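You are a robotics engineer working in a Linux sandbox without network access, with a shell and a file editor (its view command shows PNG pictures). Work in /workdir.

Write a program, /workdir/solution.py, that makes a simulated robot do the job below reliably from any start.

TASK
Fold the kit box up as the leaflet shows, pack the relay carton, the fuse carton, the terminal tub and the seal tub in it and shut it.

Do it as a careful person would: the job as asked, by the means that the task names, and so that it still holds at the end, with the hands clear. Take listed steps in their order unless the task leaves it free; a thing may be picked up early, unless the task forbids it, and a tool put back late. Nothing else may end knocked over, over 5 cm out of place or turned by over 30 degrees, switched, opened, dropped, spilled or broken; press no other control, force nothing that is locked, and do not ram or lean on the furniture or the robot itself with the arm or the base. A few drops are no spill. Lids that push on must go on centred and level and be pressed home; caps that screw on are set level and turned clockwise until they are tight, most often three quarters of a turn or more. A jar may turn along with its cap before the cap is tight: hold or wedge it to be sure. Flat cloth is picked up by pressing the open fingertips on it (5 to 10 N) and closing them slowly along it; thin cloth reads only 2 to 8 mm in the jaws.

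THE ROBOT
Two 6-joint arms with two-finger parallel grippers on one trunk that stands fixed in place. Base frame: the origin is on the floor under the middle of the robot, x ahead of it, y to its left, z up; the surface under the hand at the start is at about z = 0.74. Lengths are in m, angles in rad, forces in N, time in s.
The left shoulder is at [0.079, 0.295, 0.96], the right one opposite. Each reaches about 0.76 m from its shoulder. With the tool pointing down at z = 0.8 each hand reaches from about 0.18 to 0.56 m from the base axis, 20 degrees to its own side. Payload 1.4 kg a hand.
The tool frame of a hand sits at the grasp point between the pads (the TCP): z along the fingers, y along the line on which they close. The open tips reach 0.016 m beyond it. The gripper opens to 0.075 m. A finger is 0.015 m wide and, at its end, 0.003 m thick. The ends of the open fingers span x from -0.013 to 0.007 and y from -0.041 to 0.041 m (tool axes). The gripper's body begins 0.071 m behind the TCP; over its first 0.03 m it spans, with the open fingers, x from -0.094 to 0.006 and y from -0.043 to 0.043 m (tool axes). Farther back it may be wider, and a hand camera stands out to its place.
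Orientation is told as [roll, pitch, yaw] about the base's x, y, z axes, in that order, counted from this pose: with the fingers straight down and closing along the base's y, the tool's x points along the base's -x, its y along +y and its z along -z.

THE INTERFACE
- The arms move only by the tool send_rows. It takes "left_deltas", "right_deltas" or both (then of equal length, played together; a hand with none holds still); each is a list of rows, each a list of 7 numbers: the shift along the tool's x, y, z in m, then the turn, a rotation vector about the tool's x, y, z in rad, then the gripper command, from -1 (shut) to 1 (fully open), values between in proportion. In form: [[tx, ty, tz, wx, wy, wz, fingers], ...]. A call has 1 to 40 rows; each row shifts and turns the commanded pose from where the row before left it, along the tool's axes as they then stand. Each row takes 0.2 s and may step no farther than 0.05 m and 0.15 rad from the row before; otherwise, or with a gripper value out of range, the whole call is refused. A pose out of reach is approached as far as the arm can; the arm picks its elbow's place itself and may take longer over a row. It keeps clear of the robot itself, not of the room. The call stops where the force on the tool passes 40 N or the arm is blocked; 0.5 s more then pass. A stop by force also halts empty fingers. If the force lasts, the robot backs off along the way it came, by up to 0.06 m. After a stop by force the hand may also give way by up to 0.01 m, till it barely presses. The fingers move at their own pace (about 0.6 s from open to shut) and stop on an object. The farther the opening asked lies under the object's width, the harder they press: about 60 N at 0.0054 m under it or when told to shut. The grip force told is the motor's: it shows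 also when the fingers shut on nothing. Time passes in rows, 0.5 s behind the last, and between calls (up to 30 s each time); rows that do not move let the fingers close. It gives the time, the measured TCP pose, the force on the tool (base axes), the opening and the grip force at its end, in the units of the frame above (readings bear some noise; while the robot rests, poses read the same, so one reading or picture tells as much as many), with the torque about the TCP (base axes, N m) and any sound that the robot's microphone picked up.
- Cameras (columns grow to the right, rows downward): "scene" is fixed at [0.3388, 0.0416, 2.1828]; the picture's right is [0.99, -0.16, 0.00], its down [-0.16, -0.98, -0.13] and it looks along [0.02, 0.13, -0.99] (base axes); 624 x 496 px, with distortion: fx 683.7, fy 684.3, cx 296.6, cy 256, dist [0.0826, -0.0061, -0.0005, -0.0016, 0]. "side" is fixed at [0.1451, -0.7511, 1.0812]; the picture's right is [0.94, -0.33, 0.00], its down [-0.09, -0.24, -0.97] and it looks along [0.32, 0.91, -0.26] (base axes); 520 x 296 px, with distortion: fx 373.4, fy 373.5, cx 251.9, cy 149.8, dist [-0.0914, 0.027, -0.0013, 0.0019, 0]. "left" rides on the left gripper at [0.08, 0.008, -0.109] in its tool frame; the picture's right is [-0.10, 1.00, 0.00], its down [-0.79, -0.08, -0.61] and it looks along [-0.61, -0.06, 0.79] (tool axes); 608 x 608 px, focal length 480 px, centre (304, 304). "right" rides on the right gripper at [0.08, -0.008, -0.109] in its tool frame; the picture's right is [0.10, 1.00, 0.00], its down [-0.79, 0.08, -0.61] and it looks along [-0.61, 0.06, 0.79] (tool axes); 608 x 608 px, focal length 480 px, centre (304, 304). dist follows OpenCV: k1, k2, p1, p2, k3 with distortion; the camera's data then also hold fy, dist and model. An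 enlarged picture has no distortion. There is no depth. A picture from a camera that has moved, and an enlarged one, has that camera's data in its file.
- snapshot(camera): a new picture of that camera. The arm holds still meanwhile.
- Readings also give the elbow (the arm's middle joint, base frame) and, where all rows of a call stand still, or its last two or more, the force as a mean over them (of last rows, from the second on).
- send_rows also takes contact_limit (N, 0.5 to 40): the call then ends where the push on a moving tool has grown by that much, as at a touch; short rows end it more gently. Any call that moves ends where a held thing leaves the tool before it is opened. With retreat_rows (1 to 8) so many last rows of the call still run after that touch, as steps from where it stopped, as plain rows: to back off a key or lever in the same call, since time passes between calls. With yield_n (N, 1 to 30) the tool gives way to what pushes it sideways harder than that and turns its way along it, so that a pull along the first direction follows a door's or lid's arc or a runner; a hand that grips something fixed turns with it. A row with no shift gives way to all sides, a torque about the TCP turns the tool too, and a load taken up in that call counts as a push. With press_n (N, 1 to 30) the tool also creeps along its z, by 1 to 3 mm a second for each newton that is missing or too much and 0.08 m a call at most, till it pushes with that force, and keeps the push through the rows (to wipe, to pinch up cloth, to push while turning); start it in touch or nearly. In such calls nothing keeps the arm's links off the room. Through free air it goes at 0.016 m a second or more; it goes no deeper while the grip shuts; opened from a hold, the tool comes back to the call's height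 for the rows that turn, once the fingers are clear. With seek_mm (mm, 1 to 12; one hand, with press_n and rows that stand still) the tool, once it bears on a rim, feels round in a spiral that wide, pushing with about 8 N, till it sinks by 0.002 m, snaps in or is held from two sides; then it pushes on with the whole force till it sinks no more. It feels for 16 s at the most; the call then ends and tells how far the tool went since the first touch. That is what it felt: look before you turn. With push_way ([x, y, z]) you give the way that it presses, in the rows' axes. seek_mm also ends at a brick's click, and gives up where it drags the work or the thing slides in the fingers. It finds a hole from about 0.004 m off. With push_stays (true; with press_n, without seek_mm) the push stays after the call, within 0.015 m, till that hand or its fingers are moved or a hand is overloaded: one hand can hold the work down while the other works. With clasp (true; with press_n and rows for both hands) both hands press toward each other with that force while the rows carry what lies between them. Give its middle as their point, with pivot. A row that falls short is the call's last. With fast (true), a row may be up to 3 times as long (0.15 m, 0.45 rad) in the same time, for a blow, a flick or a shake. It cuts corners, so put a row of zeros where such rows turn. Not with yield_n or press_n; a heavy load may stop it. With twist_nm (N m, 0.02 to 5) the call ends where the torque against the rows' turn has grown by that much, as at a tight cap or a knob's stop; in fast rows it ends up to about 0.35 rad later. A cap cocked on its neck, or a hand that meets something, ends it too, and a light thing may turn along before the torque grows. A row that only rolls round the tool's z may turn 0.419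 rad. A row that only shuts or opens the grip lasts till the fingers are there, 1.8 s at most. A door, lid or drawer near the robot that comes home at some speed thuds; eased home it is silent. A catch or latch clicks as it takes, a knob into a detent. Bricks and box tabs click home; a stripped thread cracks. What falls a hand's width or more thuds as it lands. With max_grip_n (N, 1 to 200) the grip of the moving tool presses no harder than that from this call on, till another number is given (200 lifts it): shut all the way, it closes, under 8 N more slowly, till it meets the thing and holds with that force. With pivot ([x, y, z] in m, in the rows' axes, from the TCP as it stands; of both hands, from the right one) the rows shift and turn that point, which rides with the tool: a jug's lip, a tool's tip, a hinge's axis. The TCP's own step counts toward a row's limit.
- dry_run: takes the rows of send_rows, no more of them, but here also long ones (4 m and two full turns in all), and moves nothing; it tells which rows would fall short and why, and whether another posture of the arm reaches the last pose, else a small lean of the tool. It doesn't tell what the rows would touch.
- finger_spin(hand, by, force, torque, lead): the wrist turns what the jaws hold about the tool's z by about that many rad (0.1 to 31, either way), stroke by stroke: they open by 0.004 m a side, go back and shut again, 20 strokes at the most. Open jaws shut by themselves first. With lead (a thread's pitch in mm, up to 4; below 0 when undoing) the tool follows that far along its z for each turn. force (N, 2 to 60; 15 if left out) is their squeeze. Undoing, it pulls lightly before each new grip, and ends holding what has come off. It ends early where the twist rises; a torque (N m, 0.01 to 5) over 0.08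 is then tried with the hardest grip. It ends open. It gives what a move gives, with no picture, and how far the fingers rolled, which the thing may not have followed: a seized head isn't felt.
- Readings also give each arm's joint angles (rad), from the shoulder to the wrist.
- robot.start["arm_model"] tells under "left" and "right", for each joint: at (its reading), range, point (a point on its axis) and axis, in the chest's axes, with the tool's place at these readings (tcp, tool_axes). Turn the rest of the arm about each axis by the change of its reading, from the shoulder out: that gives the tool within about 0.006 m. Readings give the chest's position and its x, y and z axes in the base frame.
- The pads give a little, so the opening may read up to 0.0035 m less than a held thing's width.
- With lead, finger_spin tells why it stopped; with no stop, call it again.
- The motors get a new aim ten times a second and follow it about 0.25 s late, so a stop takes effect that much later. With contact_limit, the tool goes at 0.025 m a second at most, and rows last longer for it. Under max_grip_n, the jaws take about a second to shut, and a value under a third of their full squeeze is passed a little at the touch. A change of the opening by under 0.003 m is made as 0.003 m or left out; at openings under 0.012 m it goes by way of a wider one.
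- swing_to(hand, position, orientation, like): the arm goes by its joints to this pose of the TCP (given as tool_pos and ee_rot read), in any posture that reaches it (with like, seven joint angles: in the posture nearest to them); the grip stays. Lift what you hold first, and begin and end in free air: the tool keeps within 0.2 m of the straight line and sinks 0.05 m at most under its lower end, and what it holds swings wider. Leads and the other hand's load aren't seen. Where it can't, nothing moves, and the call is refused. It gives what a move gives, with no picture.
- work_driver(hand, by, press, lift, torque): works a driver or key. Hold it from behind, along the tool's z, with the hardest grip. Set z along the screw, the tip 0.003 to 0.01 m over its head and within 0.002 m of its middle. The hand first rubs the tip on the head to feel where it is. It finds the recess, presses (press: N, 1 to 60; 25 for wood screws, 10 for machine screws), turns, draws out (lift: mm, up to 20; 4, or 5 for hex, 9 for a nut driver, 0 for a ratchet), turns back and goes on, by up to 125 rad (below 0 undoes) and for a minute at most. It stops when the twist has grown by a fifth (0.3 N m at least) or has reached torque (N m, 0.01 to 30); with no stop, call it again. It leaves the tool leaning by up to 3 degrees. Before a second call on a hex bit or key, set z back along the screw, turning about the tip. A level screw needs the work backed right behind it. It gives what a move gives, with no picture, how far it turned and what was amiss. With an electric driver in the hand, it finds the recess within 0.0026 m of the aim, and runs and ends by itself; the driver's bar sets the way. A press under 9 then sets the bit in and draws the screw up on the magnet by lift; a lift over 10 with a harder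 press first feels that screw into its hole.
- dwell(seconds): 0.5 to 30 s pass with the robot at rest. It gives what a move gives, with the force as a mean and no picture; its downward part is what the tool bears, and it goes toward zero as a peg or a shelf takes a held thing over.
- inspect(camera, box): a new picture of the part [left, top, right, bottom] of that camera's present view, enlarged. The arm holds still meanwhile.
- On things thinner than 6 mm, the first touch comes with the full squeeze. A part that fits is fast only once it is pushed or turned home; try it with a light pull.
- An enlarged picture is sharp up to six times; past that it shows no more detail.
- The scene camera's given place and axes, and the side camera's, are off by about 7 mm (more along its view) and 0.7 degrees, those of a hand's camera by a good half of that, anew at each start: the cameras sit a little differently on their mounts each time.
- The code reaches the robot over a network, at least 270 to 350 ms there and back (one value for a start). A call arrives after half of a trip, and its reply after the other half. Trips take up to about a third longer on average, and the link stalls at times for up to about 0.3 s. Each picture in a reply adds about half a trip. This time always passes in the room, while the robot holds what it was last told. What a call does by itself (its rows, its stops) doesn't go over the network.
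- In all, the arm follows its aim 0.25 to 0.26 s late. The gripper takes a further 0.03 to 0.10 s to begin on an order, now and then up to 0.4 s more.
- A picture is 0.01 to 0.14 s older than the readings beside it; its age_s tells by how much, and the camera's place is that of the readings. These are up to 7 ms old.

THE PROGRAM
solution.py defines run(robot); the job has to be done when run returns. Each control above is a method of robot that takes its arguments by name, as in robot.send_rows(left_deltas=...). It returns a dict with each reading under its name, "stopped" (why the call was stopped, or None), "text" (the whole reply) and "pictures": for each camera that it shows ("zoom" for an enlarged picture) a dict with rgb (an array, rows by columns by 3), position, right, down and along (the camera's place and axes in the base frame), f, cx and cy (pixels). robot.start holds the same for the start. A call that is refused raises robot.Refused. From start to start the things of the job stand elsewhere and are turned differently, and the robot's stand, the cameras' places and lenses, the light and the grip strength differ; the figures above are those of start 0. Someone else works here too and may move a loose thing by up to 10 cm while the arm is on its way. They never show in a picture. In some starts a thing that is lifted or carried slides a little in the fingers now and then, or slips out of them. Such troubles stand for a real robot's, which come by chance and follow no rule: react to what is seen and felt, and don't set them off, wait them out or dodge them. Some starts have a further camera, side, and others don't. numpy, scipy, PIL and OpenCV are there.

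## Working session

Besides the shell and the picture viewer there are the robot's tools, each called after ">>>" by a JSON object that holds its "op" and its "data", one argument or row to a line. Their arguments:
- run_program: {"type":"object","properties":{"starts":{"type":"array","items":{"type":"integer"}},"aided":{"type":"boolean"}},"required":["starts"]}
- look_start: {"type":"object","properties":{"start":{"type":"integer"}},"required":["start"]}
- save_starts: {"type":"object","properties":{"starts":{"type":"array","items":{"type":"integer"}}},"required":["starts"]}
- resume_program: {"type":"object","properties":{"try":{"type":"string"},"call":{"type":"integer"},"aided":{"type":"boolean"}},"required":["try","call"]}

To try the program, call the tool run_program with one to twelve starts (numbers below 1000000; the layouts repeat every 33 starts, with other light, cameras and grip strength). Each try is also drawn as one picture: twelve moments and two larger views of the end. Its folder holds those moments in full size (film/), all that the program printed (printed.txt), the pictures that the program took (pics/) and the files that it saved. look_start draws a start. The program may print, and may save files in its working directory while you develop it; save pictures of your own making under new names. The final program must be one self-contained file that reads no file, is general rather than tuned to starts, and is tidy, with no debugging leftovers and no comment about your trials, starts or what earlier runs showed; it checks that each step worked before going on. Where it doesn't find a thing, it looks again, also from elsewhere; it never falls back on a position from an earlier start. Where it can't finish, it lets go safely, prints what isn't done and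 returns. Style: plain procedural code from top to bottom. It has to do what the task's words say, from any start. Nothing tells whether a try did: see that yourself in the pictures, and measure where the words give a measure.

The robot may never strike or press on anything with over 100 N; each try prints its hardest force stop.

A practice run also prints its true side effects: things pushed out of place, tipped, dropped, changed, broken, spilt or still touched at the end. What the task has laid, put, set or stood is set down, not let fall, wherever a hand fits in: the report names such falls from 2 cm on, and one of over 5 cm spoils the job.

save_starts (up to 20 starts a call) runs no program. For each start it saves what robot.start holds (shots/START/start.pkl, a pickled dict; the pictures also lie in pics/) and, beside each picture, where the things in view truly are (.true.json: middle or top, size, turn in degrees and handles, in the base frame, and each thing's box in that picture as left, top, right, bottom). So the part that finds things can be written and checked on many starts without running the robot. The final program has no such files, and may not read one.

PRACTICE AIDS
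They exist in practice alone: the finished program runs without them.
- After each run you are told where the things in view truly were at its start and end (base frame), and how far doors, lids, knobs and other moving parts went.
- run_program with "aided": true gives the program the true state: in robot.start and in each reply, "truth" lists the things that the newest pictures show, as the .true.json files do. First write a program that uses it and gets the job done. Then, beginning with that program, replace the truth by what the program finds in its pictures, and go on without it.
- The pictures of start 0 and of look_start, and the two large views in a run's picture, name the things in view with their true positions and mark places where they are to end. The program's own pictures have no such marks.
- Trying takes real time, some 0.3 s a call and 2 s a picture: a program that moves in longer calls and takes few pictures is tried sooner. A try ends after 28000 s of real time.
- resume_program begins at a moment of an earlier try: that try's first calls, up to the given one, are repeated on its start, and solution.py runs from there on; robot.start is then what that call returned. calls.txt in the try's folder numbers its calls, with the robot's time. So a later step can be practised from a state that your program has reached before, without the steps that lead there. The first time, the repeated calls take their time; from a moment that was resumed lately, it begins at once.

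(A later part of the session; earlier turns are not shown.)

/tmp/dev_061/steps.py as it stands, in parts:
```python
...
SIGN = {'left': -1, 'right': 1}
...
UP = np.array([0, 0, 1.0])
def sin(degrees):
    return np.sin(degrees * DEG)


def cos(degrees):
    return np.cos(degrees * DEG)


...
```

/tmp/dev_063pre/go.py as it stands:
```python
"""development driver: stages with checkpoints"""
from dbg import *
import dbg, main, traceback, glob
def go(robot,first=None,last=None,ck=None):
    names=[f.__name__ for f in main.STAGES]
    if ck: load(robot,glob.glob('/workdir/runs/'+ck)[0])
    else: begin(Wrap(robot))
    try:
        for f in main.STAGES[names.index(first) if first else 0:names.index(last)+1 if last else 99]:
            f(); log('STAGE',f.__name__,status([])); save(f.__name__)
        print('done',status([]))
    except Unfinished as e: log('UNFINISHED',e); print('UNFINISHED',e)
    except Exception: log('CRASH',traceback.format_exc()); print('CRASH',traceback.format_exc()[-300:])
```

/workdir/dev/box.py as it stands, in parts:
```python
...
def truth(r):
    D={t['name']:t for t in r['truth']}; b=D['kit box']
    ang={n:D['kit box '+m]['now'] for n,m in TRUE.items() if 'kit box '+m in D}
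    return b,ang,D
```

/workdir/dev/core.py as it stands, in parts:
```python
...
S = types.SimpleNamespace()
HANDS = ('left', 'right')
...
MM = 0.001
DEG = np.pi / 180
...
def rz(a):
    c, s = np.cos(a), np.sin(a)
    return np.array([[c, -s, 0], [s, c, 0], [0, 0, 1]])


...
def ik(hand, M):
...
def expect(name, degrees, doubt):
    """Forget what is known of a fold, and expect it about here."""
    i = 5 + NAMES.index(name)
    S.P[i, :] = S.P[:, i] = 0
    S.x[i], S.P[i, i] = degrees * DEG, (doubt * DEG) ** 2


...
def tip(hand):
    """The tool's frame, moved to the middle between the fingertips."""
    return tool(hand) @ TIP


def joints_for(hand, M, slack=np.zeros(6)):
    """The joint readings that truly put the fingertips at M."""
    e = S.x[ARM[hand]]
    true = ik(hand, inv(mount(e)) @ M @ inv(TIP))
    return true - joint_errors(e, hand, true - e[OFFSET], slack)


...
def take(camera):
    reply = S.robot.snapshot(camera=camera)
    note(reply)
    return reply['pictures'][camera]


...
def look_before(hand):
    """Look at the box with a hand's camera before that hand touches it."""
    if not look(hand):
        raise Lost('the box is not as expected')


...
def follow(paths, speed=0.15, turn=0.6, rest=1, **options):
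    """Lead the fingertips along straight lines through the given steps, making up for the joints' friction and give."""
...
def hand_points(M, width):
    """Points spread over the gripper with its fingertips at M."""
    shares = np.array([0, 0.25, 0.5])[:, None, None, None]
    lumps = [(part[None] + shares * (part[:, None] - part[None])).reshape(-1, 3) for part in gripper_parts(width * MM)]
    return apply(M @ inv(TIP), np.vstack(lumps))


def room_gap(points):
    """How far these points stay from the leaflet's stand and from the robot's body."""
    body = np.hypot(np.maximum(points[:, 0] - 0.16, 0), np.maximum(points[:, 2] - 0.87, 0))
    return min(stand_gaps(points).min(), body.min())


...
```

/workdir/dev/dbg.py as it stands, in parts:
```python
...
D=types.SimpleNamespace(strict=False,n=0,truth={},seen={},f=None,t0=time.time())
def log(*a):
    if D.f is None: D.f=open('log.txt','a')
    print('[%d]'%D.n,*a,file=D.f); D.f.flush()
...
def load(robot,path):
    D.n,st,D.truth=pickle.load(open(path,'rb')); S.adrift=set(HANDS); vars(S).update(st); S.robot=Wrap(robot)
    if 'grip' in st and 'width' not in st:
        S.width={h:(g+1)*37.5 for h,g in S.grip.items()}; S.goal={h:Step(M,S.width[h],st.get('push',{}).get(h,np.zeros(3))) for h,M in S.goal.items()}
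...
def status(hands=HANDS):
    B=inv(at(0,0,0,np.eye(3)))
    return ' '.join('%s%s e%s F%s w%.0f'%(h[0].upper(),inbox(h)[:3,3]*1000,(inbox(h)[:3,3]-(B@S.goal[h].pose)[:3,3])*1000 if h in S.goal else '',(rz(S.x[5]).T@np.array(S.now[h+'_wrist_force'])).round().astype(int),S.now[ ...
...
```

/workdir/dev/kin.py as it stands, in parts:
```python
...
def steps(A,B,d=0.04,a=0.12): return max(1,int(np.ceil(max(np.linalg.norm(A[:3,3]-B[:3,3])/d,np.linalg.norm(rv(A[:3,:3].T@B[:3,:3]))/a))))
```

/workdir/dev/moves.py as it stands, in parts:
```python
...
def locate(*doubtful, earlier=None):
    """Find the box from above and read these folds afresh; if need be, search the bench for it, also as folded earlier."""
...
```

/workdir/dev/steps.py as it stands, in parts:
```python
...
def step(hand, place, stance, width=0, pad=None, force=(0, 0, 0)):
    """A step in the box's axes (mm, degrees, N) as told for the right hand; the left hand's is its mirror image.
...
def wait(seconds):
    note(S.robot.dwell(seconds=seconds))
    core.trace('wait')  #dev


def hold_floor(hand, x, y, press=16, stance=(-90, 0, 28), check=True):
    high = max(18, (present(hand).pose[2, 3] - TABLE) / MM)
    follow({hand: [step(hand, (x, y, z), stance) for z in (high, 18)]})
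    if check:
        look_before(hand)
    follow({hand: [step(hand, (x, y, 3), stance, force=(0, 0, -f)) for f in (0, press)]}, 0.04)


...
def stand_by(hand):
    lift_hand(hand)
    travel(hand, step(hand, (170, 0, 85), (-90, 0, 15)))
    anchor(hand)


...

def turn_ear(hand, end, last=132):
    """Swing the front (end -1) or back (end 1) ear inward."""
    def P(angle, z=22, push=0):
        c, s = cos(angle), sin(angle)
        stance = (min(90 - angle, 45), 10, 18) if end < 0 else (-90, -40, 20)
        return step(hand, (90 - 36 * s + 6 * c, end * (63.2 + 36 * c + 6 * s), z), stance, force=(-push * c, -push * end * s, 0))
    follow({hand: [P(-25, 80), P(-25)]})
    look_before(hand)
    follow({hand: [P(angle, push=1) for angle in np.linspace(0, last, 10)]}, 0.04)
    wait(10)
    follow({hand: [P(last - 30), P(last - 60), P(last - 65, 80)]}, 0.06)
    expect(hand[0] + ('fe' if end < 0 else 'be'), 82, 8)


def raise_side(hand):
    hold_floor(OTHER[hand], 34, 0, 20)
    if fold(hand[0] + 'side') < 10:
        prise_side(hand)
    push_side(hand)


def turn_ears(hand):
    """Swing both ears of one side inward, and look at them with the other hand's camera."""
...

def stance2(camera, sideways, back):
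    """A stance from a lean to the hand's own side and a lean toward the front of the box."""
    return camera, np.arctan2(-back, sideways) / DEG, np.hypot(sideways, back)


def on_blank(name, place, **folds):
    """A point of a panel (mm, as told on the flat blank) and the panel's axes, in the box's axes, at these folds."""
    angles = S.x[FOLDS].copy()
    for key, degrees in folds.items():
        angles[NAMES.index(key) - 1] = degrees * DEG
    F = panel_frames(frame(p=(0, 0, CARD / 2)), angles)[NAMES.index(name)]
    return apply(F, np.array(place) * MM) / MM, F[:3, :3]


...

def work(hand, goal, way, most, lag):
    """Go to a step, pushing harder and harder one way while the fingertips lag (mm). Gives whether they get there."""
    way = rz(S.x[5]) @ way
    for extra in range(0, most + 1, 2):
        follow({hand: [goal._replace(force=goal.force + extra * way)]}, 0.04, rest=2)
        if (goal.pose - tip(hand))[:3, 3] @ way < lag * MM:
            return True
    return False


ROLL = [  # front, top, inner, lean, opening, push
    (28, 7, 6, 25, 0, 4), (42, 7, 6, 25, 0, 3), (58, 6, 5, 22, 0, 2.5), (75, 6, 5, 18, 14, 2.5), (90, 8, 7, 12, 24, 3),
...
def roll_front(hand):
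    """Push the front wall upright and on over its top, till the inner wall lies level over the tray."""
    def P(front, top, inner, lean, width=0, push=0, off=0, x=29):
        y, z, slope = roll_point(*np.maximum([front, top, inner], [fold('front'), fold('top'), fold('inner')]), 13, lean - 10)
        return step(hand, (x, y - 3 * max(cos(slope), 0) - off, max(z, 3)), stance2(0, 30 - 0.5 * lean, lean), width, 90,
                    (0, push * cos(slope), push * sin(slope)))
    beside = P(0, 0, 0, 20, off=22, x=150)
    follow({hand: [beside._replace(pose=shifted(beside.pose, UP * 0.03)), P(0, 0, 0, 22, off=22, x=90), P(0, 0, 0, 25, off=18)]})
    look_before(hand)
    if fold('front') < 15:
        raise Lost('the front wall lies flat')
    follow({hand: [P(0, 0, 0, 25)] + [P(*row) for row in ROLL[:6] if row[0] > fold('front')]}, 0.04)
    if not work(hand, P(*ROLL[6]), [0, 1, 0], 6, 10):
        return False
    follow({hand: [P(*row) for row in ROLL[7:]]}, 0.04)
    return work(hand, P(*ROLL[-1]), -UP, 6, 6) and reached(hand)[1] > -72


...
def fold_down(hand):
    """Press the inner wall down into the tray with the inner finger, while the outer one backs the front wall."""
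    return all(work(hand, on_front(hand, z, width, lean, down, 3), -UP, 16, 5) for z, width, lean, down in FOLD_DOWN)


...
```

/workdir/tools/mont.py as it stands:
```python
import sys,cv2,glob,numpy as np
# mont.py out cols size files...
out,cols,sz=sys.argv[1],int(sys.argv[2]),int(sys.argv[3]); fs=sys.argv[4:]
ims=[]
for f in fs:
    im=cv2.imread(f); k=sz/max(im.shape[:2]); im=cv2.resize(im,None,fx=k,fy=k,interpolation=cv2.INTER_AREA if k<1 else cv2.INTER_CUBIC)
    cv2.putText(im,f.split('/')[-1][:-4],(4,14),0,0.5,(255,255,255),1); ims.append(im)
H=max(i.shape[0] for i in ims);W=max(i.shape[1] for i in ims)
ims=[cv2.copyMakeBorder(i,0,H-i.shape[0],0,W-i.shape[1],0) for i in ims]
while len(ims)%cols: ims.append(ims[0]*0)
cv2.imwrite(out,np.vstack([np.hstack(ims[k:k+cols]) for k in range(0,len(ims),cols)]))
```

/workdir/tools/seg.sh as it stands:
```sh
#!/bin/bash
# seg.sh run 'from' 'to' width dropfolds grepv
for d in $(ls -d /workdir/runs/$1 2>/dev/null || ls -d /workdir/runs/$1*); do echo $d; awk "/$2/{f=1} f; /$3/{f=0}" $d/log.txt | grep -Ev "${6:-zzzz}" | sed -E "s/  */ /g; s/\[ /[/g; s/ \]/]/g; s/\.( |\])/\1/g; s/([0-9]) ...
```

```bash
cd /workdir; for s in 52 55 56 54 58; do tools/seg.sh 076_start$s 'BEGIN turning the left' 'STAGE' 200 'front|top|inner|back|lid|rwing|lwing|flap|rside|rfe|rbe' 'lift_hand|travel|hold_floor|look right.*r[56] |look scene' | head -22; done
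```

```text
/workdir/runs/076_start52
[182] BEGIN turning the left ears in | lside=86 lfe=-9 lbe=-9 (439 -16 742 y-93 t0) t380 real 496
[186] turn_ear L[-108 91 22] e[2 -1 0] F[0 2 1] w0 | lside=86 lbe=-9 (439 -16 741 y-93 t0)
[187] look left True fit 0.95 n199 r6 c0 [-1 0 0] box [441 -28] -93 (439 -16 741 y-93 t0) lside=86/86 lfe=-10/? lbe=-9/-9
[188] turn_ear L[-78 84 23] e[-19 40 1] F[-1 10 -1] w0 | lside=95 lbe=27 (439 -16 741 y-93 t0)
[189] wait | lside=95 lbe=28 (438 -16 741 y-93 t0) t406 real 536
[190] turn_ear L[-67 86 75] e[-8 4 -4] F[-3 -5 -2] w0 | lside=86 lbe=11 (438 -16 741 y-93 t0)
[191] turn_ear L[-106 -96 20] e[4 -3 -1] F[-1 0 1] w0 | lside=86 lfe=-9 lbe=11 (438 -16 741 y-93 t0)
[192] look left True fit 0.88 n216 r7 c0 [-1 -0 -1] box [441 -28] -93 (438 -16 741 y-93 t0) lside=87/86 lfe=-9/-9 lbe=82/11
[193] turn_ear L[-58 -46 23] e[1 -3 1] F[-2 -5 2] w0 | lside=88 lfe=137 lbe=11 (438 -16 741 y-93 t0)
[194] wait | lside=88 lfe=138 lbe=11 (438 -16 741 y-93 t0) t432 real 580
[195] turn_ear L[-58 -82 78] e[0 0 -1] F[-1 -1 -2] w0 | lside=85 lfe=82 lbe=11 (438 -16 741 y-93 t0)
[199] turn_ears R[71 -2 98] e[1 -2 -1] F[-3 4 0] w75 | lside=85 lfe=82 lbe=11 (438 -16 742 y-93 t0)
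[200] look right True fit 0.91 n568 r40 c0 [-0 0 0] box [440 -27] -93 (438 -16 742 y-93 t0) lside=86/85 lfe=82/82 lbe=14/11
[205] BEGIN turning the left ears in | lside=85 lfe=82 lbe=11 (438 -16 742 y-93 t0) t460 real 617
[209] turn_ear L[-108 93 21] e[1 0 -0] F[0 0 2] w0 | lside=85 lfe=82 lbe=11 (438 -16 741 y-93 t0)
[210] look left True fit 0.87 n206 r6 c0 [-1 0 0] box [441 -28] -93 (438 -16 741 y-93 t0) lside=86/85 lfe=82/82 lbe=13/11
[211] turn_ear L[-63 50 21] e[-3 6 -0] F[3 10 0] w0 | lside=91 lfe=82 lbe=156 (438 -16 741 y-93 t0)
[212] wait | lside=89 lfe=82 lbe=154 (438 -16 741 y-93 t0) t486 real 657
[213] turn_ear L[-57 80 73] e[1 -1 -6] F[1 1 -2] w0 | lside=83 lfe=82 lbe=91 (438 -16 741 y-93 t0)
[217] turn_ears R[71 -3 98] e[1 -3 -1] F[-2 3 0] w75 | lside=83 lfe=82 lbe=91 (438 -16 742 y-93 t0)
[223] BEGIN turning the right ears in | lside=83 lfe=82 lbe=91 (438 -16 742 y-93 t0) t507 real 683
/workdir/runs/076_start55
[197] BEGIN turning the left ears in | lside=87 lfe=-13 lbe=-13 (387 -130 742 y-103 t0) t432 real 548
[201] turn_ear L[-112 88 15] e[-2 -5 -6] F[-2 -5 0] w0 | lside=87 lbe=-13 (387 -130 741 y-103 t0)
[202] look left True fit 0.94 n200 r6 c0 [-0 -0 -0] box [379 -124] -102 (387 -130 741 y-103 t0) lside=88/87 lfe=-13/? lbe=-13/-13
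[203] turn_ear L[-73 73 23] e[-14 30 1] F[2 11 -3] w0 | lside=92 lbe=87 (386 -129 741 y-102 t0)
[204] wait | lside=92 lbe=87 (385 -129 741 y-102 t0) t459 real 589
[205] turn_ear L[-62 75 73] e[-2 -7 -6] F[1 1 -2] w0 | lside=88 lbe=50 (385 -129 741 y-102 t0)
[206] turn_ear L[-110 -95 21] e[0 -2 -0] F[1 0 2] w0 | lside=88 lfe=-13 lbe=50 (385 -129 741 y-102 t0)
[207] look left True fit 0.70 n266 r5 c0 [-0 1 -1] box [379 -124] -102 (385 -129 741 y-102 t0) lside=88/88 lfe=-13/-13 lbe=82/50
[208] turn_ear L[-58 -55 26] e[0 -12 4] F[-5 -11 2] w0 | lside=92 lfe=131 lbe=50 (385 -129 741 y-102 t0)
[209] wait | lside=92 lfe=138 lbe=50 (386 -129 741 y-102 t0) t486 real 635
[210] turn_ear L[-60 -84 77] e[-1 -2 -2] F[0 0 -1] w0 | lside=88 lfe=82 lbe=50 (386 -129 741 y-102 t0)
[214] turn_ears R[70 -0 99] e[0 -0 -0] F[-1 3 0] w75 | lside=88 lfe=82 lbe=50 (386 -129 742 y-102 t0)
[220] BEGIN turning the left ears in | lside=88 lfe=82 lbe=50 (386 -129 742 y-102 t0) t511 real 668
[224] turn_ear L[-107 90 22] e[3 -2 0] F[0 0 1] w0 | lside=88 lfe=82 lbe=50 (386 -129 741 y-102 t0)
[225] look left True fit 0.88 n218 r6 c0 [-1 0 -0] box [377 -123] -101 (386 -129 741 y-102 t0) lside=88/88 lfe=82/82 lbe=52/50
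[226] turn_ear L[-61 44 21] e[-2 0 -0] F[2 6 0] w0 | lside=87 lfe=82 lbe=156 (386 -129 741 y-102 t0)
[227] wait | lside=85 lfe=82 lbe=152 (386 -129 741 y-102 t0) t538 real 708
[228] turn_ear L[-58 81 89] e[0 -1 9] F[-1 -3 1] w0 | lside=80 lfe=82 lbe=90 (386 -129 741 y-102 t0)
[232] turn_ears R[70 -0 100] e[0 -0 0] F[-2 3 0] w75 | lside=80 lfe=82 lbe=90 (386 -129 742 y-102 t0)
[238] BEGIN turning the right ears in | lside=80 lfe=82 lbe=90 (386 -129 742 y-102 t0) t559 real 734
[240] look left True fit 0.67 n449 r5 c0 [4 -0 0] box [377 -123] -101 (386 -129 742 y-102 t0) lside=88/80 lfe=85/82 lbe=88/90
/workdir/runs/076_start56
[193] BEGIN turning the left ears in | lside=85 lfe=-7 lbe=-7 (450 -26 742 y-94 t0) t434 real 534
[197] turn_ear L[-113 90 21] e[-2 -2 -0] F[-2 -6 2] w0 | lside=85 lbe=-7 (450 -26 741 y-94 t0)
[198] look left True fit 0.92 n226 r6 c0 [-0 0 1] box [441 -22] -93 (450 -26 741 y-94 t0) lside=85/85 lfe=-7/? lbe=-6/-7
[199] turn_ear L[-83 68 20] e[-24 24 -2] F[-1 9 -3] w0 | lside=100 lbe=9 (450 -26 741 y-94 t0)
[200] wait | lside=103 lfe=-7 lbe=8 (450 -26 741 y-94 t0) t460 real 573
[201] turn_ear L[-68 85 74] e[-9 2 -5] F[-1 0 -1] w0 | lside=85 lbe=8 (450 -26 741 y-94 t0)
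[202] turn_ear L[-113 -96 21] e[-2 -3 -0] F[0 0 2] w0 | lside=85 lfe=-7 lbe=8 (450 -26 741 y-94 t0)
[203] look left True fit 0.85 n202 r6 c0 [-0 -1 -1] box [441 -22] -93 (450 -26 741 y-94 t0) lside=85/85 lfe=-7/-7 lbe=82/8
[204] turn_ear L[-62 -46 24] e[-2 -2 2] F[-1 -5 1] w0 | lside=86 lfe=144 lbe=8 (450 -26 741 y-94 t0)
[205] wait | lside=86 lfe=146 lbe=8 (450 -26 741 y-94 t0) t486 real 618
[206] turn_ear L[-62 -83 77] e[-2 -0 -2] F[0 0 -2] w0 | lside=83 lfe=87 lbe=8 (450 -26 741 y-94 t0)
[210] turn_ears R[70 -0 98] e[0 -0 -2] F[-3 4 0] w75 | lside=83 lfe=87 lbe=8 (450 -26 742 y-94 t0)
[211] look right True fit 0.92 n553 r40 c0 [-0 0 0] box [440 -22] -93 (450 -26 742 y-94 t0) lside=84/83 lfe=82/87 lbe=12/8
[216] BEGIN turning the left ears in | lside=83 lfe=87 lbe=8 (450 -26 742 y-94 t0) t514 real 655
[220] turn_ear L[-111 95 23] e[-1 1 1] F[0 0 2] w0 | lside=83 lfe=87 lbe=8 (450 -26 741 y-94 t0)
[221] look left True fit 0.86 n229 r6 c0 [-1 -0 -0] box [441 -22] -93 (450 -26 741 y-94 t0) lside=83/83 lfe=82/87 lbe=11/8
[222] turn_ear L[-67 50 20] e[-8 7 -1] F[2 6 1] w0 | lside=84 lfe=87 lbe=158 (450 -26 741 y-94 t0)
[223] wait | lside=83 lfe=87 lbe=156 (450 -25 741 y-94 t0) t540 real 696
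[224] turn_ear L[-59 81 73] e[-0 -1 -6] F[0 -2 -1] w0 | lside=80 lfe=87 lbe=93 (450 -25 741 y-94 t0)
[228] turn_ears R[72 -2 97] e[2 -2 -2] F[-3 4 1] w75 | lside=80 lfe=87 lbe=93 (450 -25 742 y-94 t0)
[234] BEGIN turning the right ears in | lside=80 lfe=87 lbe=93 (450 -25 742 y-94 t0) t562 real 722
/workdir/runs/076_start54
[195] BEGIN turning the left ears in | lside=85 lfe=-7 lbe=-7 (370 -145 742 y-105 t0) t428 real 528
[199] turn_ear L[-109 94 22] e[1 1 0] F[0 0 1] w0 | lside=85 lbe=-7 (370 -145 741 y-105 t0)
[200] look left True fit 0.89 n236 r6 c0 [0 -0 -0] box [367 -152] -105 (370 -145 741 y-105 t0) lside=84/85 lfe=-7/? lbe=-7/-7
[201] turn_ear L[-65 63 25] e[-6 19 3] F[1 7 0] w0 | lside=90 lbe=139 (370 -145 741 y-105 t0)
[202] wait | lside=88 lbe=146 (370 -145 741 y-105 t0) t454 real 569
[203] turn_ear L[-59 81 80] e[-0 -1 0] F[-4 -10 -1] w0 | lside=85 lbe=87 (370 -145 741 y-105 t0)
[204] turn_ear L[-113 -95 20] e[-3 -2 -1] F[-2 -1 1] w0 | lside=85 lfe=-7 lbe=87 (370 -145 741 y-105 t0)
[205] look left True fit 0.81 n227 r6 c0 [0 0 -1] box [367 -151] -105 (370 -145 741 y-105 t0) lside=84/85 lfe=-7/-7 lbe=82/87
[206] turn_ear L[-62 -48 24] e[-2 -5 2] F[-2 -6 2] w0 | lside=89 lfe=145 lbe=87 (370 -145 741 y-105 t0)
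[207] wait | lside=88 lfe=146 lbe=87 (370 -145 741 y-105 t0) t480 real 612
[208] turn_ear L[-60 -82 78] e[-0 0 -1] F[1 1 -2] w0 | lside=82 lfe=87 lbe=87 (370 -145 741 y-105 t0)
[212] turn_ears R[70 -0 99] e[0 -0 -0] F[-1 1 -1] w75 | lside=82 lfe=87 lbe=87 (370 -145 742 y-105 t0)
[218] BEGIN turning the right ears in | lside=82 lfe=87 lbe=87 (370 -145 742 y-105 t0) t505 real 644
[220] look left True fit 0.89 n448 r5 c0 [-1 0 -0] box [367 -151] -105 (370 -145 742 y-105 t0) lside=83/82 lfe=82/87 lbe=86/87
[222] turn_ear R[112 90 21] e[1 -2 -0] F[0 0 1] w0 | lside=82 lfe=87 lbe=87 (370 -145 741 y-105 t0)
[224] turn_ear R[63 55 23] e[4 11 1] F[-1 4 0] w0 | lside=82 lfe=87 lbe=87 (370 -145 741 y-105 t0)
[225] wait | lside=82 lfe=87 lbe=87 (370 -144 741 y-105 t0) t532 real 683
[226] turn_ear R[60 82 78] e[0 -0 -1] F[-1 0 -2] w0 | lside=82 lfe=87 lbe=87 (370 -144 741 y-105 t0)
[227] TEXT ["right hand out of reach, approached as far as the arm can: row 22 (row 22: the arm would meet the robot's body; short by 0.003 m and 0 rad)"]
[227] turn_ear R[112 -93 25] e F[-1 0 3] w0 | lside=82 lfe=87 lbe=87 (369 -144 741 y-105 t0)
[229] TEXT ["right hand out of reach, approached as far as the arm can: row 1 (row 1: the arm would meet the robot's body; short by 0.008 m and 0 rad)"]
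/workdir/runs/076_start58
[168] BEGIN turning the left ears in | lside=87 lfe=-12 lbe=-12 (436 -26 742 y-92 t0) t358 real 459
[172] turn_ear L[-112 92 24] e[-1 -0 2] F[0 0 1] w0 | lside=87 lbe=-12 (436 -26 741 y-92 t0)
[173] look left True fit 0.95 n213 r6 c0 [0 -0 -0] box [442 -23] -92 (436 -26 741 y-92 t0) lside=88/87 lfe=-12/? lbe=-12/-12
[174] turn_ear L[-65 55 24] e[-6 12 2] F[1 6 0] w0 | lside=90 lbe=151 (436 -26 741 y-92 t0)
[175] wait | lside=88 lfe=-12 lbe=150 (436 -26 741 y-92 t0) t383 real 498
[176] turn_ear L[-62 82 75] e[-3 -0 -4] F[0 0 -2] w0 | lside=87 lbe=90 (436 -26 741 y-92 t0)
[177] turn_ear L[-112 -94 23] e[-2 -1 1] F[1 1 2] w0 | lside=87 lfe=-12 lbe=90 (436 -26 741 y-92 t0)
[178] look left True fit 0.85 n290 r6 c0 [0 1 -1] box [442 -23] -92 (436 -26 741 y-92 t0) lside=88/87 lfe=-12/-12 lbe=82/90
[179] turn_ear L[-60 -48 24] e[-1 -4 2] F[-1 -4 2] w0 | lside=89 lfe=146 lbe=90 (436 -26 741 y-92 t0)
[180] wait | lside=89 lfe=147 lbe=90 (436 -26 741 y-92 t0) t409 real 540
[181] turn_ear L[-60 -83 79] e[-1 -0 -0] F[1 0 -2] w0 | lside=86 lfe=88 lbe=90 (436 -26 741 y-92 t0)
[185] turn_ears R[69 -0 98] e[-0 -0 -1] F[-2 3 -1] w75 | lside=86 lfe=88 lbe=90 (436 -26 742 y-92 t0)
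[191] BEGIN turning the right ears in | lside=86 lfe=88 lbe=90 (436 -26 742 y-92 t0) t433 real 572
[193] look left True fit 0.85 n468 r5 c0 [-2 0 -0] box [442 -23] -92 (436 -26 742 y-92 t0) lside=87/86 lfe=85/88 lbe=89/90
[195] turn_ear R[111 94 24] e[0 1 2] F[-1 0 1] w0 | lside=86 lfe=88 lbe=90 (436 -26 741 y-92 t0)
[197] turn_ear R[66 58 25] e[7 14 3] F[-2 6 0] w0 | lside=86 lfe=88 lbe=90 (436 -26 741 y-92 t0)
[198] wait | lside=86 lfe=88 lbe=90 (436 -26 741 y-92 t0) t459 real 611
[199] turn_ear R[58 81 77] e[-0 -1 -3] F[-1 -1 -2] w0 | lside=86 lfe=88 lbe=90 (436 -26 741 y-92 t0)
[200] turn_ear R[109 -94 21] e[-1 -1 -0] F[1 1 2] w0 | lside=86 lfe=88 lbe=90 (436 -26 741 y-92 t0)
[202] turn_ear R[59 -48 23] e[0 -5 1] F[0 -4 3] w0 | lside=86 lfe=88 lbe=90 (436 -26 741 y-92 t0)
[203] wait | lside=86 lfe=88 lbe=90 (436 -26 741 y-92 t0) t485 real 655
```

```bash
cd /workdir; cat >> dev/dbg.py <<'EOF'
def load_ov(robot,run,n):
    """state as it was just before look n of a run; resume at call n"""
    import glob
    load(robot,sorted(glob.glob('/workdir/runs/%s/ck_*.pkl'%run))[0])
    camera,p,a,_,st,seen=pickle.load(open('/workdir/runs/%s/ov/%03d.pkl'%(run,n),'rb'))
    vars(S).update(st); D.n=n; D.seen=seen; D.truth.update(seen)
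EOF
cat > solution.py <<'EOF'
import sys; sys.path.insert(0,'/workdir/dev')
from go import *
import steps
from steps import *
def run(robot):
    load_ov(robot,'076_start57',177)
    main.locate()
    hand='left'; end=1
    hold_floor('right',34,0)
    def P(angle, z=22, push=0):
        c, s = cos(angle), sin(angle)
        stance = (min(90 - angle, 45), 10, 18) if end < 0 else (-90, -40, 20)
        return step(hand, (90 - 36 * s + 6 * c, end * (63.2 + 36 * c + 6 * s), z), stance, force=(-push * c, -push * end * s, 0))
    follow({hand: [P(-25, 80), P(-25)]})
    look_before(hand)
    for angle in np.linspace(0, 132, 10):
        follow({hand: [P(angle, push=1)]}, 0.04, rest=0)
        log('   q',np.round(S.q[hand],3).tolist(),np.round(ik(hand,S.aim[hand])-S.q[hand],3).tolist())
        cv2.imwrite('h%03d.jpg'%D.n,take('left')['rgb'][:,:,::-1])
EOF
grep -n "^17[678] " runs/076_start57/calls.txt
```

```text
176:176 429.2 s send_rows
177:177 429.6 s inspect
178:178 433.1 s send_rows
```

>>> {"op": "resume_program", "data": {
  "try": "076_start57",
  "call": 177,
  "aided": true
}}

```text
start 57: the program ran to its end; ended at 459 s after 26 calls; force stops 0; side effects: kit box is still touched; kit box left back ear is still touched; picture: runs/077_start57/film.png
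truly, at the start (base frame, m): kit box middle [0.393, 0.037, 0.741], turned -81.0 degrees; relay carton middle [0.569, 0.239, 0.755], turned -139.0 degrees; kit box inside top [0.395, 0.038, 0.743], turned -81.0 degrees; fuse carton middle [0.562, 0.323, 0.75], turned -135.0 degrees; terminal tub middle [0.363, -0.221, 0.753], turned -41.0 degrees; seal tub middle [0.435, -0.215, 0.751], turned 36.0 degrees; kit box right front ear middle [0.321, -0.084, 0.741], turned to -0.0 degrees (shut 90.0, open 0.0); kit box right side middle [0.411, -0.069, 0.741], turned to 0.0 degrees (shut 90.0, open 0.0); kit box front wall middle [0.306, 0.023, 0.741], turned to -0.0 degrees (shut 90.0, open 0.0); kit box wall top middle [0.281, 0.019, 0.741], turned to -0.0 degrees (shut 90.0, open 0.0); kit box inner wall middle [0.257, 0.015, 0.741], turned to -0.0 degrees (shut 90.0, open 0.0); kit box right back ear middle [0.497, -0.055, 0.741], turned to 0.0 degrees (shut 90.0, open 0.0); kit box back wall middle [0.48, 0.052, 0.741], turned to -0.0 degrees (shut 90.0, open 0.0); kit box left front ear middle [0.286, 0.129, 0.741], turned to -0.0 degrees (shut 90.0, open 0.0); kit box left side middle [0.375, 0.144, 0.741], turned to 0.0 degrees (shut 90.0, open 0.0); kit box right lid wing middle [0.58, -0.031, 0.741], turned to 0.0 degrees (shut 90.0, open 0.0)
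truly, at the end (base frame, m): kit box middle [0.446, -0.024, 0.741], turned -92.0 degrees; relay carton middle [0.411, 0.346, 0.755], turned -172.0 degrees; kit box inside top [0.448, -0.024, 0.743], turned -92.0 degrees; fuse carton middle [0.562, 0.323, 0.75], turned -135.0 degrees; terminal tub middle [0.415, -0.3, 0.753], turned -54.0 degrees; seal tub middle [0.45, -0.37, 0.751], turned 115.0 degrees; kit box left back ear middle [0.513, 0.034, 0.762], turned to 86.0 degrees (shut 90.0, open 0.0); kit box right side middle [0.442, -0.112, 0.763], turned to 85.9 degrees (shut 90.0, open 0.0); kit box left side middle [0.45, 0.061, 0.763], turned to 92.1 degrees (shut 90.0, open 0.0); kit box back wall middle [0.534, -0.028, 0.741], turned to 0.0 degrees (shut 90.0, open 0.0); kit box front wall middle [0.358, -0.02, 0.742], turned to 0.0 degrees (shut 90.0, open 0.0); kit box right back ear middle [0.529, -0.12, 0.763], turned to -9.6 degrees (shut 90.0, open 0.0); kit box right front ear middle [0.352, -0.113, 0.763], turned to -9.6 degrees (shut 90.0, open 0.0); kit box left lid wing middle [0.624, 0.066, 0.742], turned to 0.0 degrees (shut 90.0, open 0.0); kit box left front ear middle [0.384, 0.037, 0.762], turned to 87.1 degrees (shut 90.0, open 0.0); kit box wall top middle [0.333, -0.019, 0.742], turned to -0.0 degrees (shut 90.0, open 0.0)
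truly, parts that move: kit box right front ear turns from 90 (shut) to 0 (open) degrees: -0 at the start, -22.8 to -0 on the way, -9.6 at the end; kit box right side turns from 90 (shut) to 0 (open) degrees: 0 at the start, -0.1 to 144.1 on the way, 85.9 at the end; kit box front wall turns from 90 (shut) to 0 (open) degrees: -0 at the start, -0 to -0 on the way, 0 at the end; kit box wall top turns from 90 (shut) to 0 (open) degrees: -0 at the start, -0 to -0 on the way, -0 at the end; kit box inner wall turns from 90 (shut) to 0 (open) degrees: -0 at the start, -0 to -0 on the way, -0 at the end; kit box right back ear turns from 90 (shut) to 0 (open) degrees: 0 at the start, -22.8 to 0 on the way, -9.6 at the end; kit box back wall turns from 90 (shut) to 0 (open) degrees: -0 at the start, -0.3 to -0 on the way, 0 at the end; kit box left front ear turns from 90 (shut) to 0 (open) degrees: -0 at the start, -27.9 to 145.6 on the way, 87.1 at the end
```

```bash
cd /workdir; tools/seg.sh 077_start57 'look left' 'zzzzz' 260 'front|top|inner|back|lid|rwing|lwing|flap|rside|rfe|rbe' | head -70; python tools/mont.py view/a.jpg 4 380 $(ls runs/077_start57/h*.jpg | head -8)
```

```text
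/workdir/runs/077_start57
[183] look left True fit 0.88 n212 r6 c0 [0 -0 -0] box [441 -25] -92 (446 -24 741 y-93 t0) lside=87/86 lfe=82/87 
[184] run L[-94 92 16] e[1 -6 -5] F[0 5 0] w0 | lside=86 lfe=87 lbe=2 (446 -24 741 y-93 t0)
[184] q [-0.364, 1.311, -0.989, -0.523, 0.157, -0.361] [-0.007, 0.013, -0.033, -0.001, 0.004, -0.007]
[186] run L[-88 89 12] e[-2 -10 -9] F[-3 -6 0] w0 | lside=87 lfe=87 lbe=8 (446 -24 741 y-93 t0)
[186] q [-0.378, 1.356, -1.065, -0.473, 0.148, -0.372] [-0.01, 0.014, -0.046, -0.001, 0.009, -0.011]
[188] run L[-84 86 7] e[-6 -10 -14] F[1 6 -1] w0 | lside=90 lfe=87 lbe=15 (446 -24 741 y-93 t0)
[188] q [-0.39, 1.398, -1.136, -0.434, 0.135, -0.387] [-0.014, -0.012, -0.007, -0.02, 0.017, -0.012]
[190] run L[-78 99 21] e[-9 6 -0] F[-2 4 -2] w0 | lside=92 lfe=87 lbe=14 (446 -24 741 y-93 t0)
[190] q [-0.398, 1.331, -1.053, -0.519, 0.117, -0.396] [-0.023, 0.003, -0.021, 0.033, 0.03, -0.018]
[192] run L[-78 95 25] e[-15 8 3] F[-8 -11 -1] w0 | lside=92 lfe=87 lbe=19 (446 -24 741 y-93 t0)
[192] q [-0.406, 1.273, -0.957, -0.561, 0.097, -0.407] [-0.031, 0.013, -0.019, 0.03, 0.042, -0.021]
[194] run L[-76 85 25] e[-19 6 3] F[-4 5 0] w0 | lside=92 lfe=87 lbe=47 (446 -24 741 y-93 t0)
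[194] q [-0.416, 1.214, -0.839, -0.614, 0.091, -0.417] [-0.032, 0.018, -0.027, 0.03, 0.041, -0.024]
[196] run L[-75 78 21] e[-21 7 -0] F[-1 12 -2] w0 | lside=92 lfe=87 lbe=68 (446 -24 741 y-93 t0)
[196] q [-0.425, 1.177, -0.751, -0.66, 0.082, -0.424] [-0.034, -0.001, -0.002, 0.022, 0.043, -0.027]
[198] run L[-73 75 21] e[-19 14 -0] F[0 10 0] w0 | lside=92 lfe=87 lbe=87 (446 -24 741 y-93 t0)
[198] q [-0.434, 1.129, -0.653, -0.732, 0.069, -0.434] [-0.031, -0.006, 0.008, 0.042, 0.049, -0.023]
[200] run L[-73 75 21] e[-18 23 -0] F[0 12 -2] w0 | lside=92 lfe=87 lbe=86 (446 -24 741 y-93 t0)
[200] q [-0.435, 1.084, -0.559, -0.813, 0.062, -0.44] [-0.032, -0.012, 0.017, 0.073, 0.049, -0.02]
[202] run L[-74 74 21] e[-15 31 -0] F[1 12 -2] w0 | lside=92 lfe=87 lbe=86 (446 -24 741 y-93 t0)
[202] q [-0.435, 1.042, -0.472, -0.888, 0.06, -0.438] [-0.028, -0.018, 0.021, 0.103, 0.047, -0.018]
```

View /workdir/view/a.jpg

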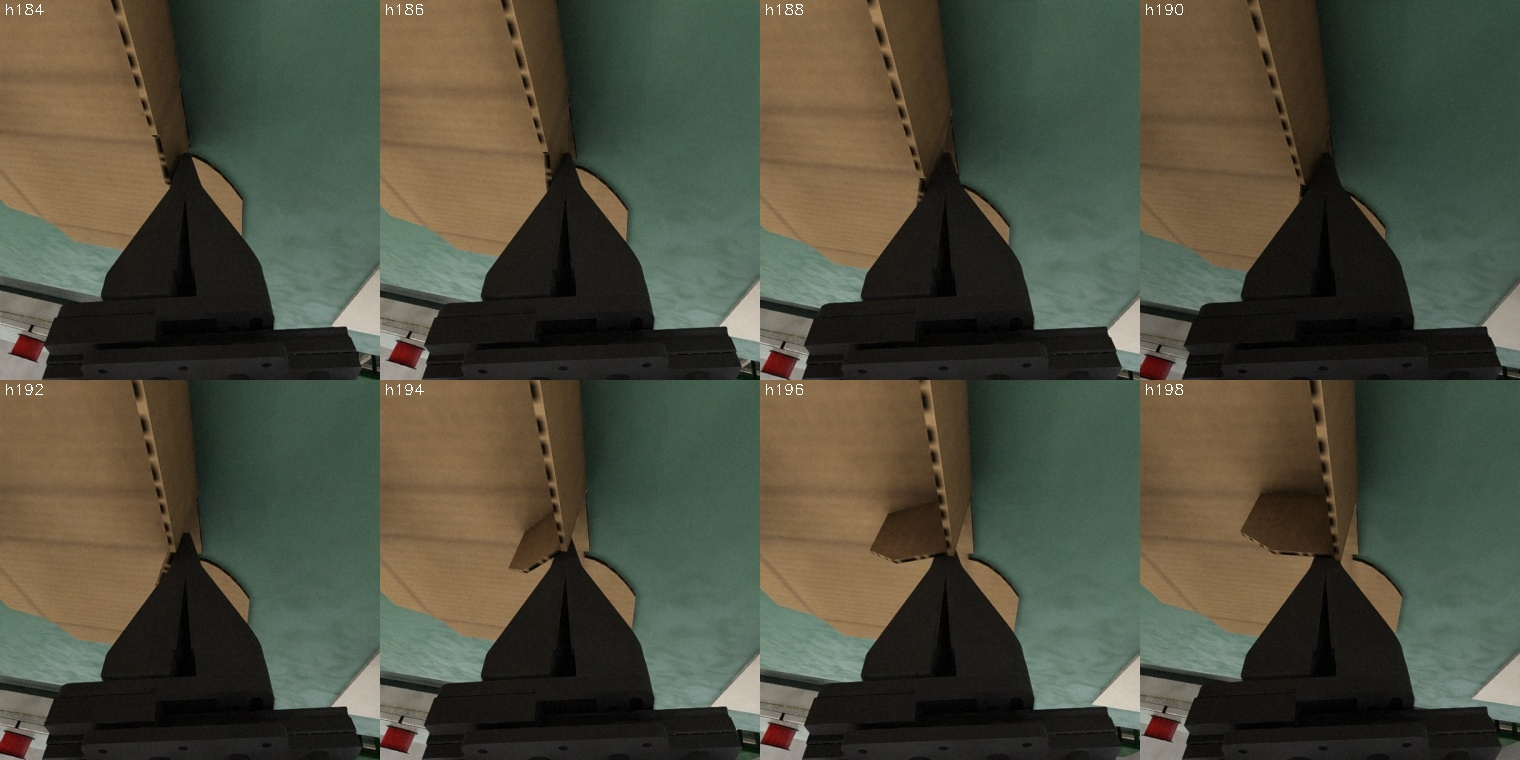

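```bash
cd /workdir; cat > /tmp/t1.py <<'EOF'
import sys,pickle; sys.path.insert(0,'/workdir/dev')
from steps import *
np.set_printoptions(precision=2,suppress=True,linewidth=200)
for run in ('076_start57','076_start56','076_start54','076_start58'):
  st=pickle.load(open('/workdir/runs/%s/ck_make_ready.pkl'%run,'rb'))[1]; vars(S).update(st)
  print(run,S.x[[0,1,5]])
  for hand in HANDS[:1]:
    for side,back in ((15,13),(18,20),(22,20),(22,25),(26,25)):
        out=[]
        for angle,z in ((-25,80),(-25,16),(0,16),(30,16),(60,16),(67,60)):
            c,s=cos(angle),sin(angle)
            M=step(hand,(90-36*s+6*c,63.2+36*c+6*s,z),stance2(-90,side,back)).pose
            out.append(joints_for(hand,M)[2])
        print(hand,side,back,np.array(out),'%.0f'%(1000*room_gap(hand_points(M,0))))
EOF
python /tmp/t1.py
```

```text
076_start57 [ 0.45 -0.03 -1.62]
left 15 13 [-1.32 -0.94 -1.32 -1.32 -1.2  -1.32] 126
left 18 20 [-0.59 -0.5  -0.6  -0.64 -0.58 -0.62] 130
left 22 20 [-0.54 -0.46 -0.55 -0.58 -0.52 -0.55] 125
left 22 25 [-0.35 -0.28 -0.35 -0.38 -0.34 -0.36] 131
left 26 25 [-0.31 -0.25 -0.32 -0.34 -0.3  -0.31] 125
076_start56 [ 0.44 -0.02 -1.63]
left 15 13 [-0.82 -0.69 -0.81 -0.87 -0.79 -0.84] 113
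left 18 20 [-0.44 -0.36 -0.44 -0.47 -0.42 -0.45] 124
left 22 20 [-0.4  -0.32 -0.4  -0.42 -0.37 -0.39] 120
left 22 25 [-0.23 -0.16 -0.23 -0.25 -0.21 -0.23] 130
left 26 25 [-0.2  -0.14 -0.2  -0.22 -0.17 -0.19] 126
076_start54 [ 0.37 -0.15 -1.84]
left 15 13 [-0.89 -0.74 -0.9  -1.02 -0.94 -1.03] 87
left 18 20 [-0.48 -0.39 -0.48 -0.54 -0.5  -0.54] 90
left 22 20 [-0.42 -0.34 -0.42 -0.47 -0.43 -0.46] 84
left 22 25 [-0.25 -0.18 -0.26 -0.3  -0.27 -0.29] 91
left 26 25 [-0.2  -0.14 -0.22 -0.25 -0.22 -0.24] 85
076_start58 [ 0.44 -0.02 -1.61]
left 15 13 [-0.55 -0.45 -0.55 -0.59 -0.54 -0.58] 157
left 18 20 [-0.25 -0.18 -0.25 -0.29 -0.25 -0.28] 167
left 22 20 [-0.21 -0.15 -0.22 -0.24 -0.21 -0.23] 162
left 22 25 [-0.07 -0.01 -0.07 -0.1  -0.07 -0.08] 171
left 26 25 [-0.03  0.02 -0.04 -0.07 -0.03 -0.04] 166
```

```bash
cd /workdir; python - <<'EOF'
import re
s=open('dev/steps.py').read()
old=s[s.index('def turn_ear(hand, end'):s.index('def raise_side')]
new='''def turn_ear(hand, end):
    """Swing the front (end -1) or back (end 1) ear inward, pushing low down, so that the side wall stays upright."""
    def P(angle, z=17, push=0):
        c, s = cos(angle), sin(angle)
        stance = (min(90 - angle, 45), 10, 18) if end < 0 else stance2(-90, 23, 20)
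        return step(hand, (90 - 36 * s + 6 * c, end * (63.2 + 36 * c + 6 * s), z), stance, force=(-push * c, -push * end * s, 0))
    follow({hand: [P(-25, 80), P(-25)]})
    look_before(hand)
    for angle in (30, 60, 90):
        follow({hand: [P(angle - 15, push=1)]}, 0.04, rest=0)
        work(hand, P(angle, push=1), [-SIGN[hand] * cos(angle), -end * sin(angle), 0], range(5), 7)
    follow({hand: [P(angle, push=1) for angle in (104, 118, 132)]}, 0.04)
    wait(10)
    follow({hand: [P(102), P(72), P(67, 80)]}, 0.06)
    expect(hand[0] + ('fe' if end < 0 else 'be'), 82, 8)


'''
s=s.replace(old,new)
old=s[s.index('def work(hand'):s.index('ROLL = [')]
s=s.replace(old,'')
new='''def work(hand, goal, way, pushes, lag):
    """Go to a step, pushing harder and harder one way while the fingertips lag (mm). Gives whether they get there."""
    way = rz(S.x[5]) @ way
    for extra in pushes:
        follow({hand: [goal._replace(force=goal.force + extra * way)]}, 0.04, rest=2)
        if (goal.pose - tip(hand))[:3, 3] @ way < lag * MM:
            return True
    return False


def stance2(camera, sideways, back):
    """A stance from a lean to the hand's own side and a lean toward the front of the box."""
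    return camera, np.arctan2(-back, sideways) / DEG, np.hypot(sideways, back)


'''
old=s[s.index('def stance2('):s.index('def on_blank')]
s=s.replace(old,'')
s=s.replace('def hold_floor(',new+'def hold_floor(')
s=s.replace('[0, 1, 0], 6, 10)','[0, 1, 0], (0, 2, 4, 6), 10)').replace('-UP, 6, 6)','-UP, (0, 2, 4, 6), 6)').replace('-UP, 16, 5)','-UP, range(0, 17, 2), 5)')
open('dev/steps.py','w').write(s)
EOF
grep -n "work(" dev/*.py
cat > solution.py <<'EOF'
import sys; sys.path.insert(0,'/workdir/dev')
from go import *
import steps
from steps import *
def run(robot):
    run,n={349:('076_start57',154),380:('076_start52',182),432:('076_start55',197),434:('076_start56',193)}[round(robot.start['clock'])]
    load_ov(robot,run,n)
    main.locate()
    turn_ears('left')
    for hand in HANDS: stand_by(hand)
    main.locate()
    turn_ears('right')
    print(status([]))
EOF
grep "^154 " runs/076_start57/calls.txt;grep "^182 " runs/076_start52/calls.txt;grep "^197 " runs/076_start55/calls.txt;grep "^193 " runs/076_start56/calls.txt
```

```text
dev/steps.py:22:def work(hand, goal, way, pushes, lag):
dev/steps.py:112:        work(hand, P(angle, push=1), [-SIGN[hand] * cos(angle), -end * sin(angle), 0], range(5), 7)
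dev/steps.py:251:    if not work(hand, P(*ROLL[6]), [0, 1, 0], (0, 2, 4, 6), 10):
dev/steps.py:254:    return work(hand, P(*ROLL[-1]), -UP, (0, 2, 4, 6), 6) and reached(hand)[1] > -72
dev/steps.py:274:    return all(work(hand, on_front(hand, z, width, lean, down, 3), -UP, range(0, 17, 2), 5) for z, width, lean, down in FOLD_DOWN)
154 348.9 s inspect
182 380.6 s inspect
197 432.4 s inspect
193 434.5 s inspect
```

```bash
cd /workdir; python - <<'EOF'
s=open('solution.py').read()
s=s.replace("{349:('076_start57',154),380:('076_start52',182),432:('076_start55',197),434:('076_start56',193)}[round(robot.start['clock'])]","min({348.9:('076_start57',154),380.6:('076_start52',182),432.4:('076_start55',197),434.5:('076_start56',193)}.items(),key=lambda kv:abs(kv[0]-robot.start['clock']))[1]")
open('solution.py','w').write(s)
EOF
```

```text
(no output)
```

>>> {"op": "resume_program", "data": {
  "try": "076_start57",
  "call": 154,
  "aided": true
}}

```text
start 57: the program ran to its end; ended at 573 s after 95 calls; force stops 0; side effects: none; picture: runs/078_start57/film.png
truly, at the start (base frame, m): kit box middle [0.393, 0.037, 0.741], turned -81.0 degrees; relay carton middle [0.569, 0.239, 0.755], turned -139.0 degrees; kit box inside top [0.395, 0.038, 0.743], turned -81.0 degrees; fuse carton middle [0.562, 0.323, 0.75], turned -135.0 degrees; terminal tub middle [0.363, -0.221, 0.753], turned -41.0 degrees; seal tub middle [0.435, -0.215, 0.751], turned 36.0 degrees; kit box right front ear middle [0.321, -0.084, 0.741], turned to -0.0 degrees (shut 90.0, open 0.0); kit box right side middle [0.411, -0.069, 0.741], turned to 0.0 degrees (shut 90.0, open 0.0); kit box front wall middle [0.306, 0.023, 0.741], turned to -0.0 degrees (shut 90.0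, open 0.0); kit box wall top middle [0.281, 0.019, 0.741], turned to -0.0 degrees (shut 90.0, open 0.0); kit box inner wall middle [0.257, 0.015, 0.741], turned to -0.0 degrees (shut 90.0, open 0.0); kit box right back ear middle [0.497, -0.055, 0.741], turned to 0.0 degrees (shut 90.0, open 0.0); kit box back wall middle [0.48, 0.052, 0.741], turned to -0.0 degrees (shut 90.0, open 0.0); kit box left front ear middle [0.286, 0.129, 0.741], turned to -0.0 degrees (shut 90.0, open 0.0); kit box left side middle [0.375, 0.144, 0.741], turned to 0.0 degrees (shut 90.0, open 0.0); kit box right lid wing middle [0.58, -0.031, 0.741], turned to 0.0 degrees (shut 90.0, open 0.0)
truly, at the end (base frame, m): kit box middle [0.443, -0.026, 0.742], turned -93.0 degrees; relay carton middle [0.411, 0.346, 0.755], turned -172.0 degrees; kit box inside top [0.444, -0.026, 0.743], turned -93.0 degrees; fuse carton middle [0.562, 0.323, 0.75], turned -135.0 degrees; terminal tub middle [0.415, -0.3, 0.753], turned -54.0 degrees; seal tub middle [0.45, -0.37, 0.751], turned 115.0 degrees; kit box left side middle [0.448, 0.062, 0.763], turned to 86.8 degrees (shut 90.0, open 0.0); kit box right side middle [0.437, -0.116, 0.763], turned to 78.2 degrees (shut 90.0, open 0.0); kit box left front ear middle [0.368, 0.045, 0.764], turned to 55.0 degrees (shut 90.0, open 0.0); kit box left back ear middle [0.534, 0.049, 0.763], turned to 18.2 degrees (shut 90.0, open 0.0); kit box right back ear middle [0.524, -0.113, 0.764], turned to 19.8 degrees (shut 90.0, open 0.0); kit box right front ear middle [0.376, -0.086, 0.768], turned to 90.7 degrees (shut 90.0, open 0.0); kit box front wall middle [0.355, -0.02, 0.741], turned to -0.0 degrees (shut 90.0, open 0.0); kit box back wall middle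 [0.531, -0.031, 0.741], turned to -0.0 degrees (shut 90.0, open 0.0); kit box wall top middle [0.33, -0.019, 0.742], turned to 0.2 degrees (shut 90.0, open 0.0); kit box inner wall middle [0.305, -0.017, 0.742], turned to 0.2 degrees (shut 90.0, open 0.0)
truly, parts that move: kit box right front ear turns from 90 (shut) to 0 (open) degrees: -0 at the start, -22.8 to 150.9 on the way, 90.7 at the end; kit box right side turns from 90 (shut) to 0 (open) degrees: 0 at the start, -0.1 to 144.1 on the way, 78.2 at the end; kit box front wall turns from 90 (shut) to 0 (open) degrees: -0 at the start, -0.3 to -0 on the way, -0 at the end; kit box wall top turns from 90 (shut) to 0 (open) degrees: -0 at the start, -0 to 0.2 on the way, 0.2 at the end; kit box inner wall turns from 90 (shut) to 0 (open) degrees: -0 at the start, -0 to 0.2 on the way, 0.2 at the end; kit box right back ear turns from 90 (shut) to 0 (open) degrees: 0 at the start, -22.8 to 39.7 on the way, 19.8 at the end; kit box back wall turns from 90 (shut) to 0 (open) degrees: -0 at the start, -0.3 to 0.1 on the way, -0 at the end; kit box left front ear turns from 90 (shut) to 0 (open) degrees: -0 at the start, -27.9 to 94.3 on the way, 55 at the end
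 | rside=78 lside=87 rfe=91 lfe=55 rbe=20 lbe=18 (443 -26 742 y-93 t0)
```

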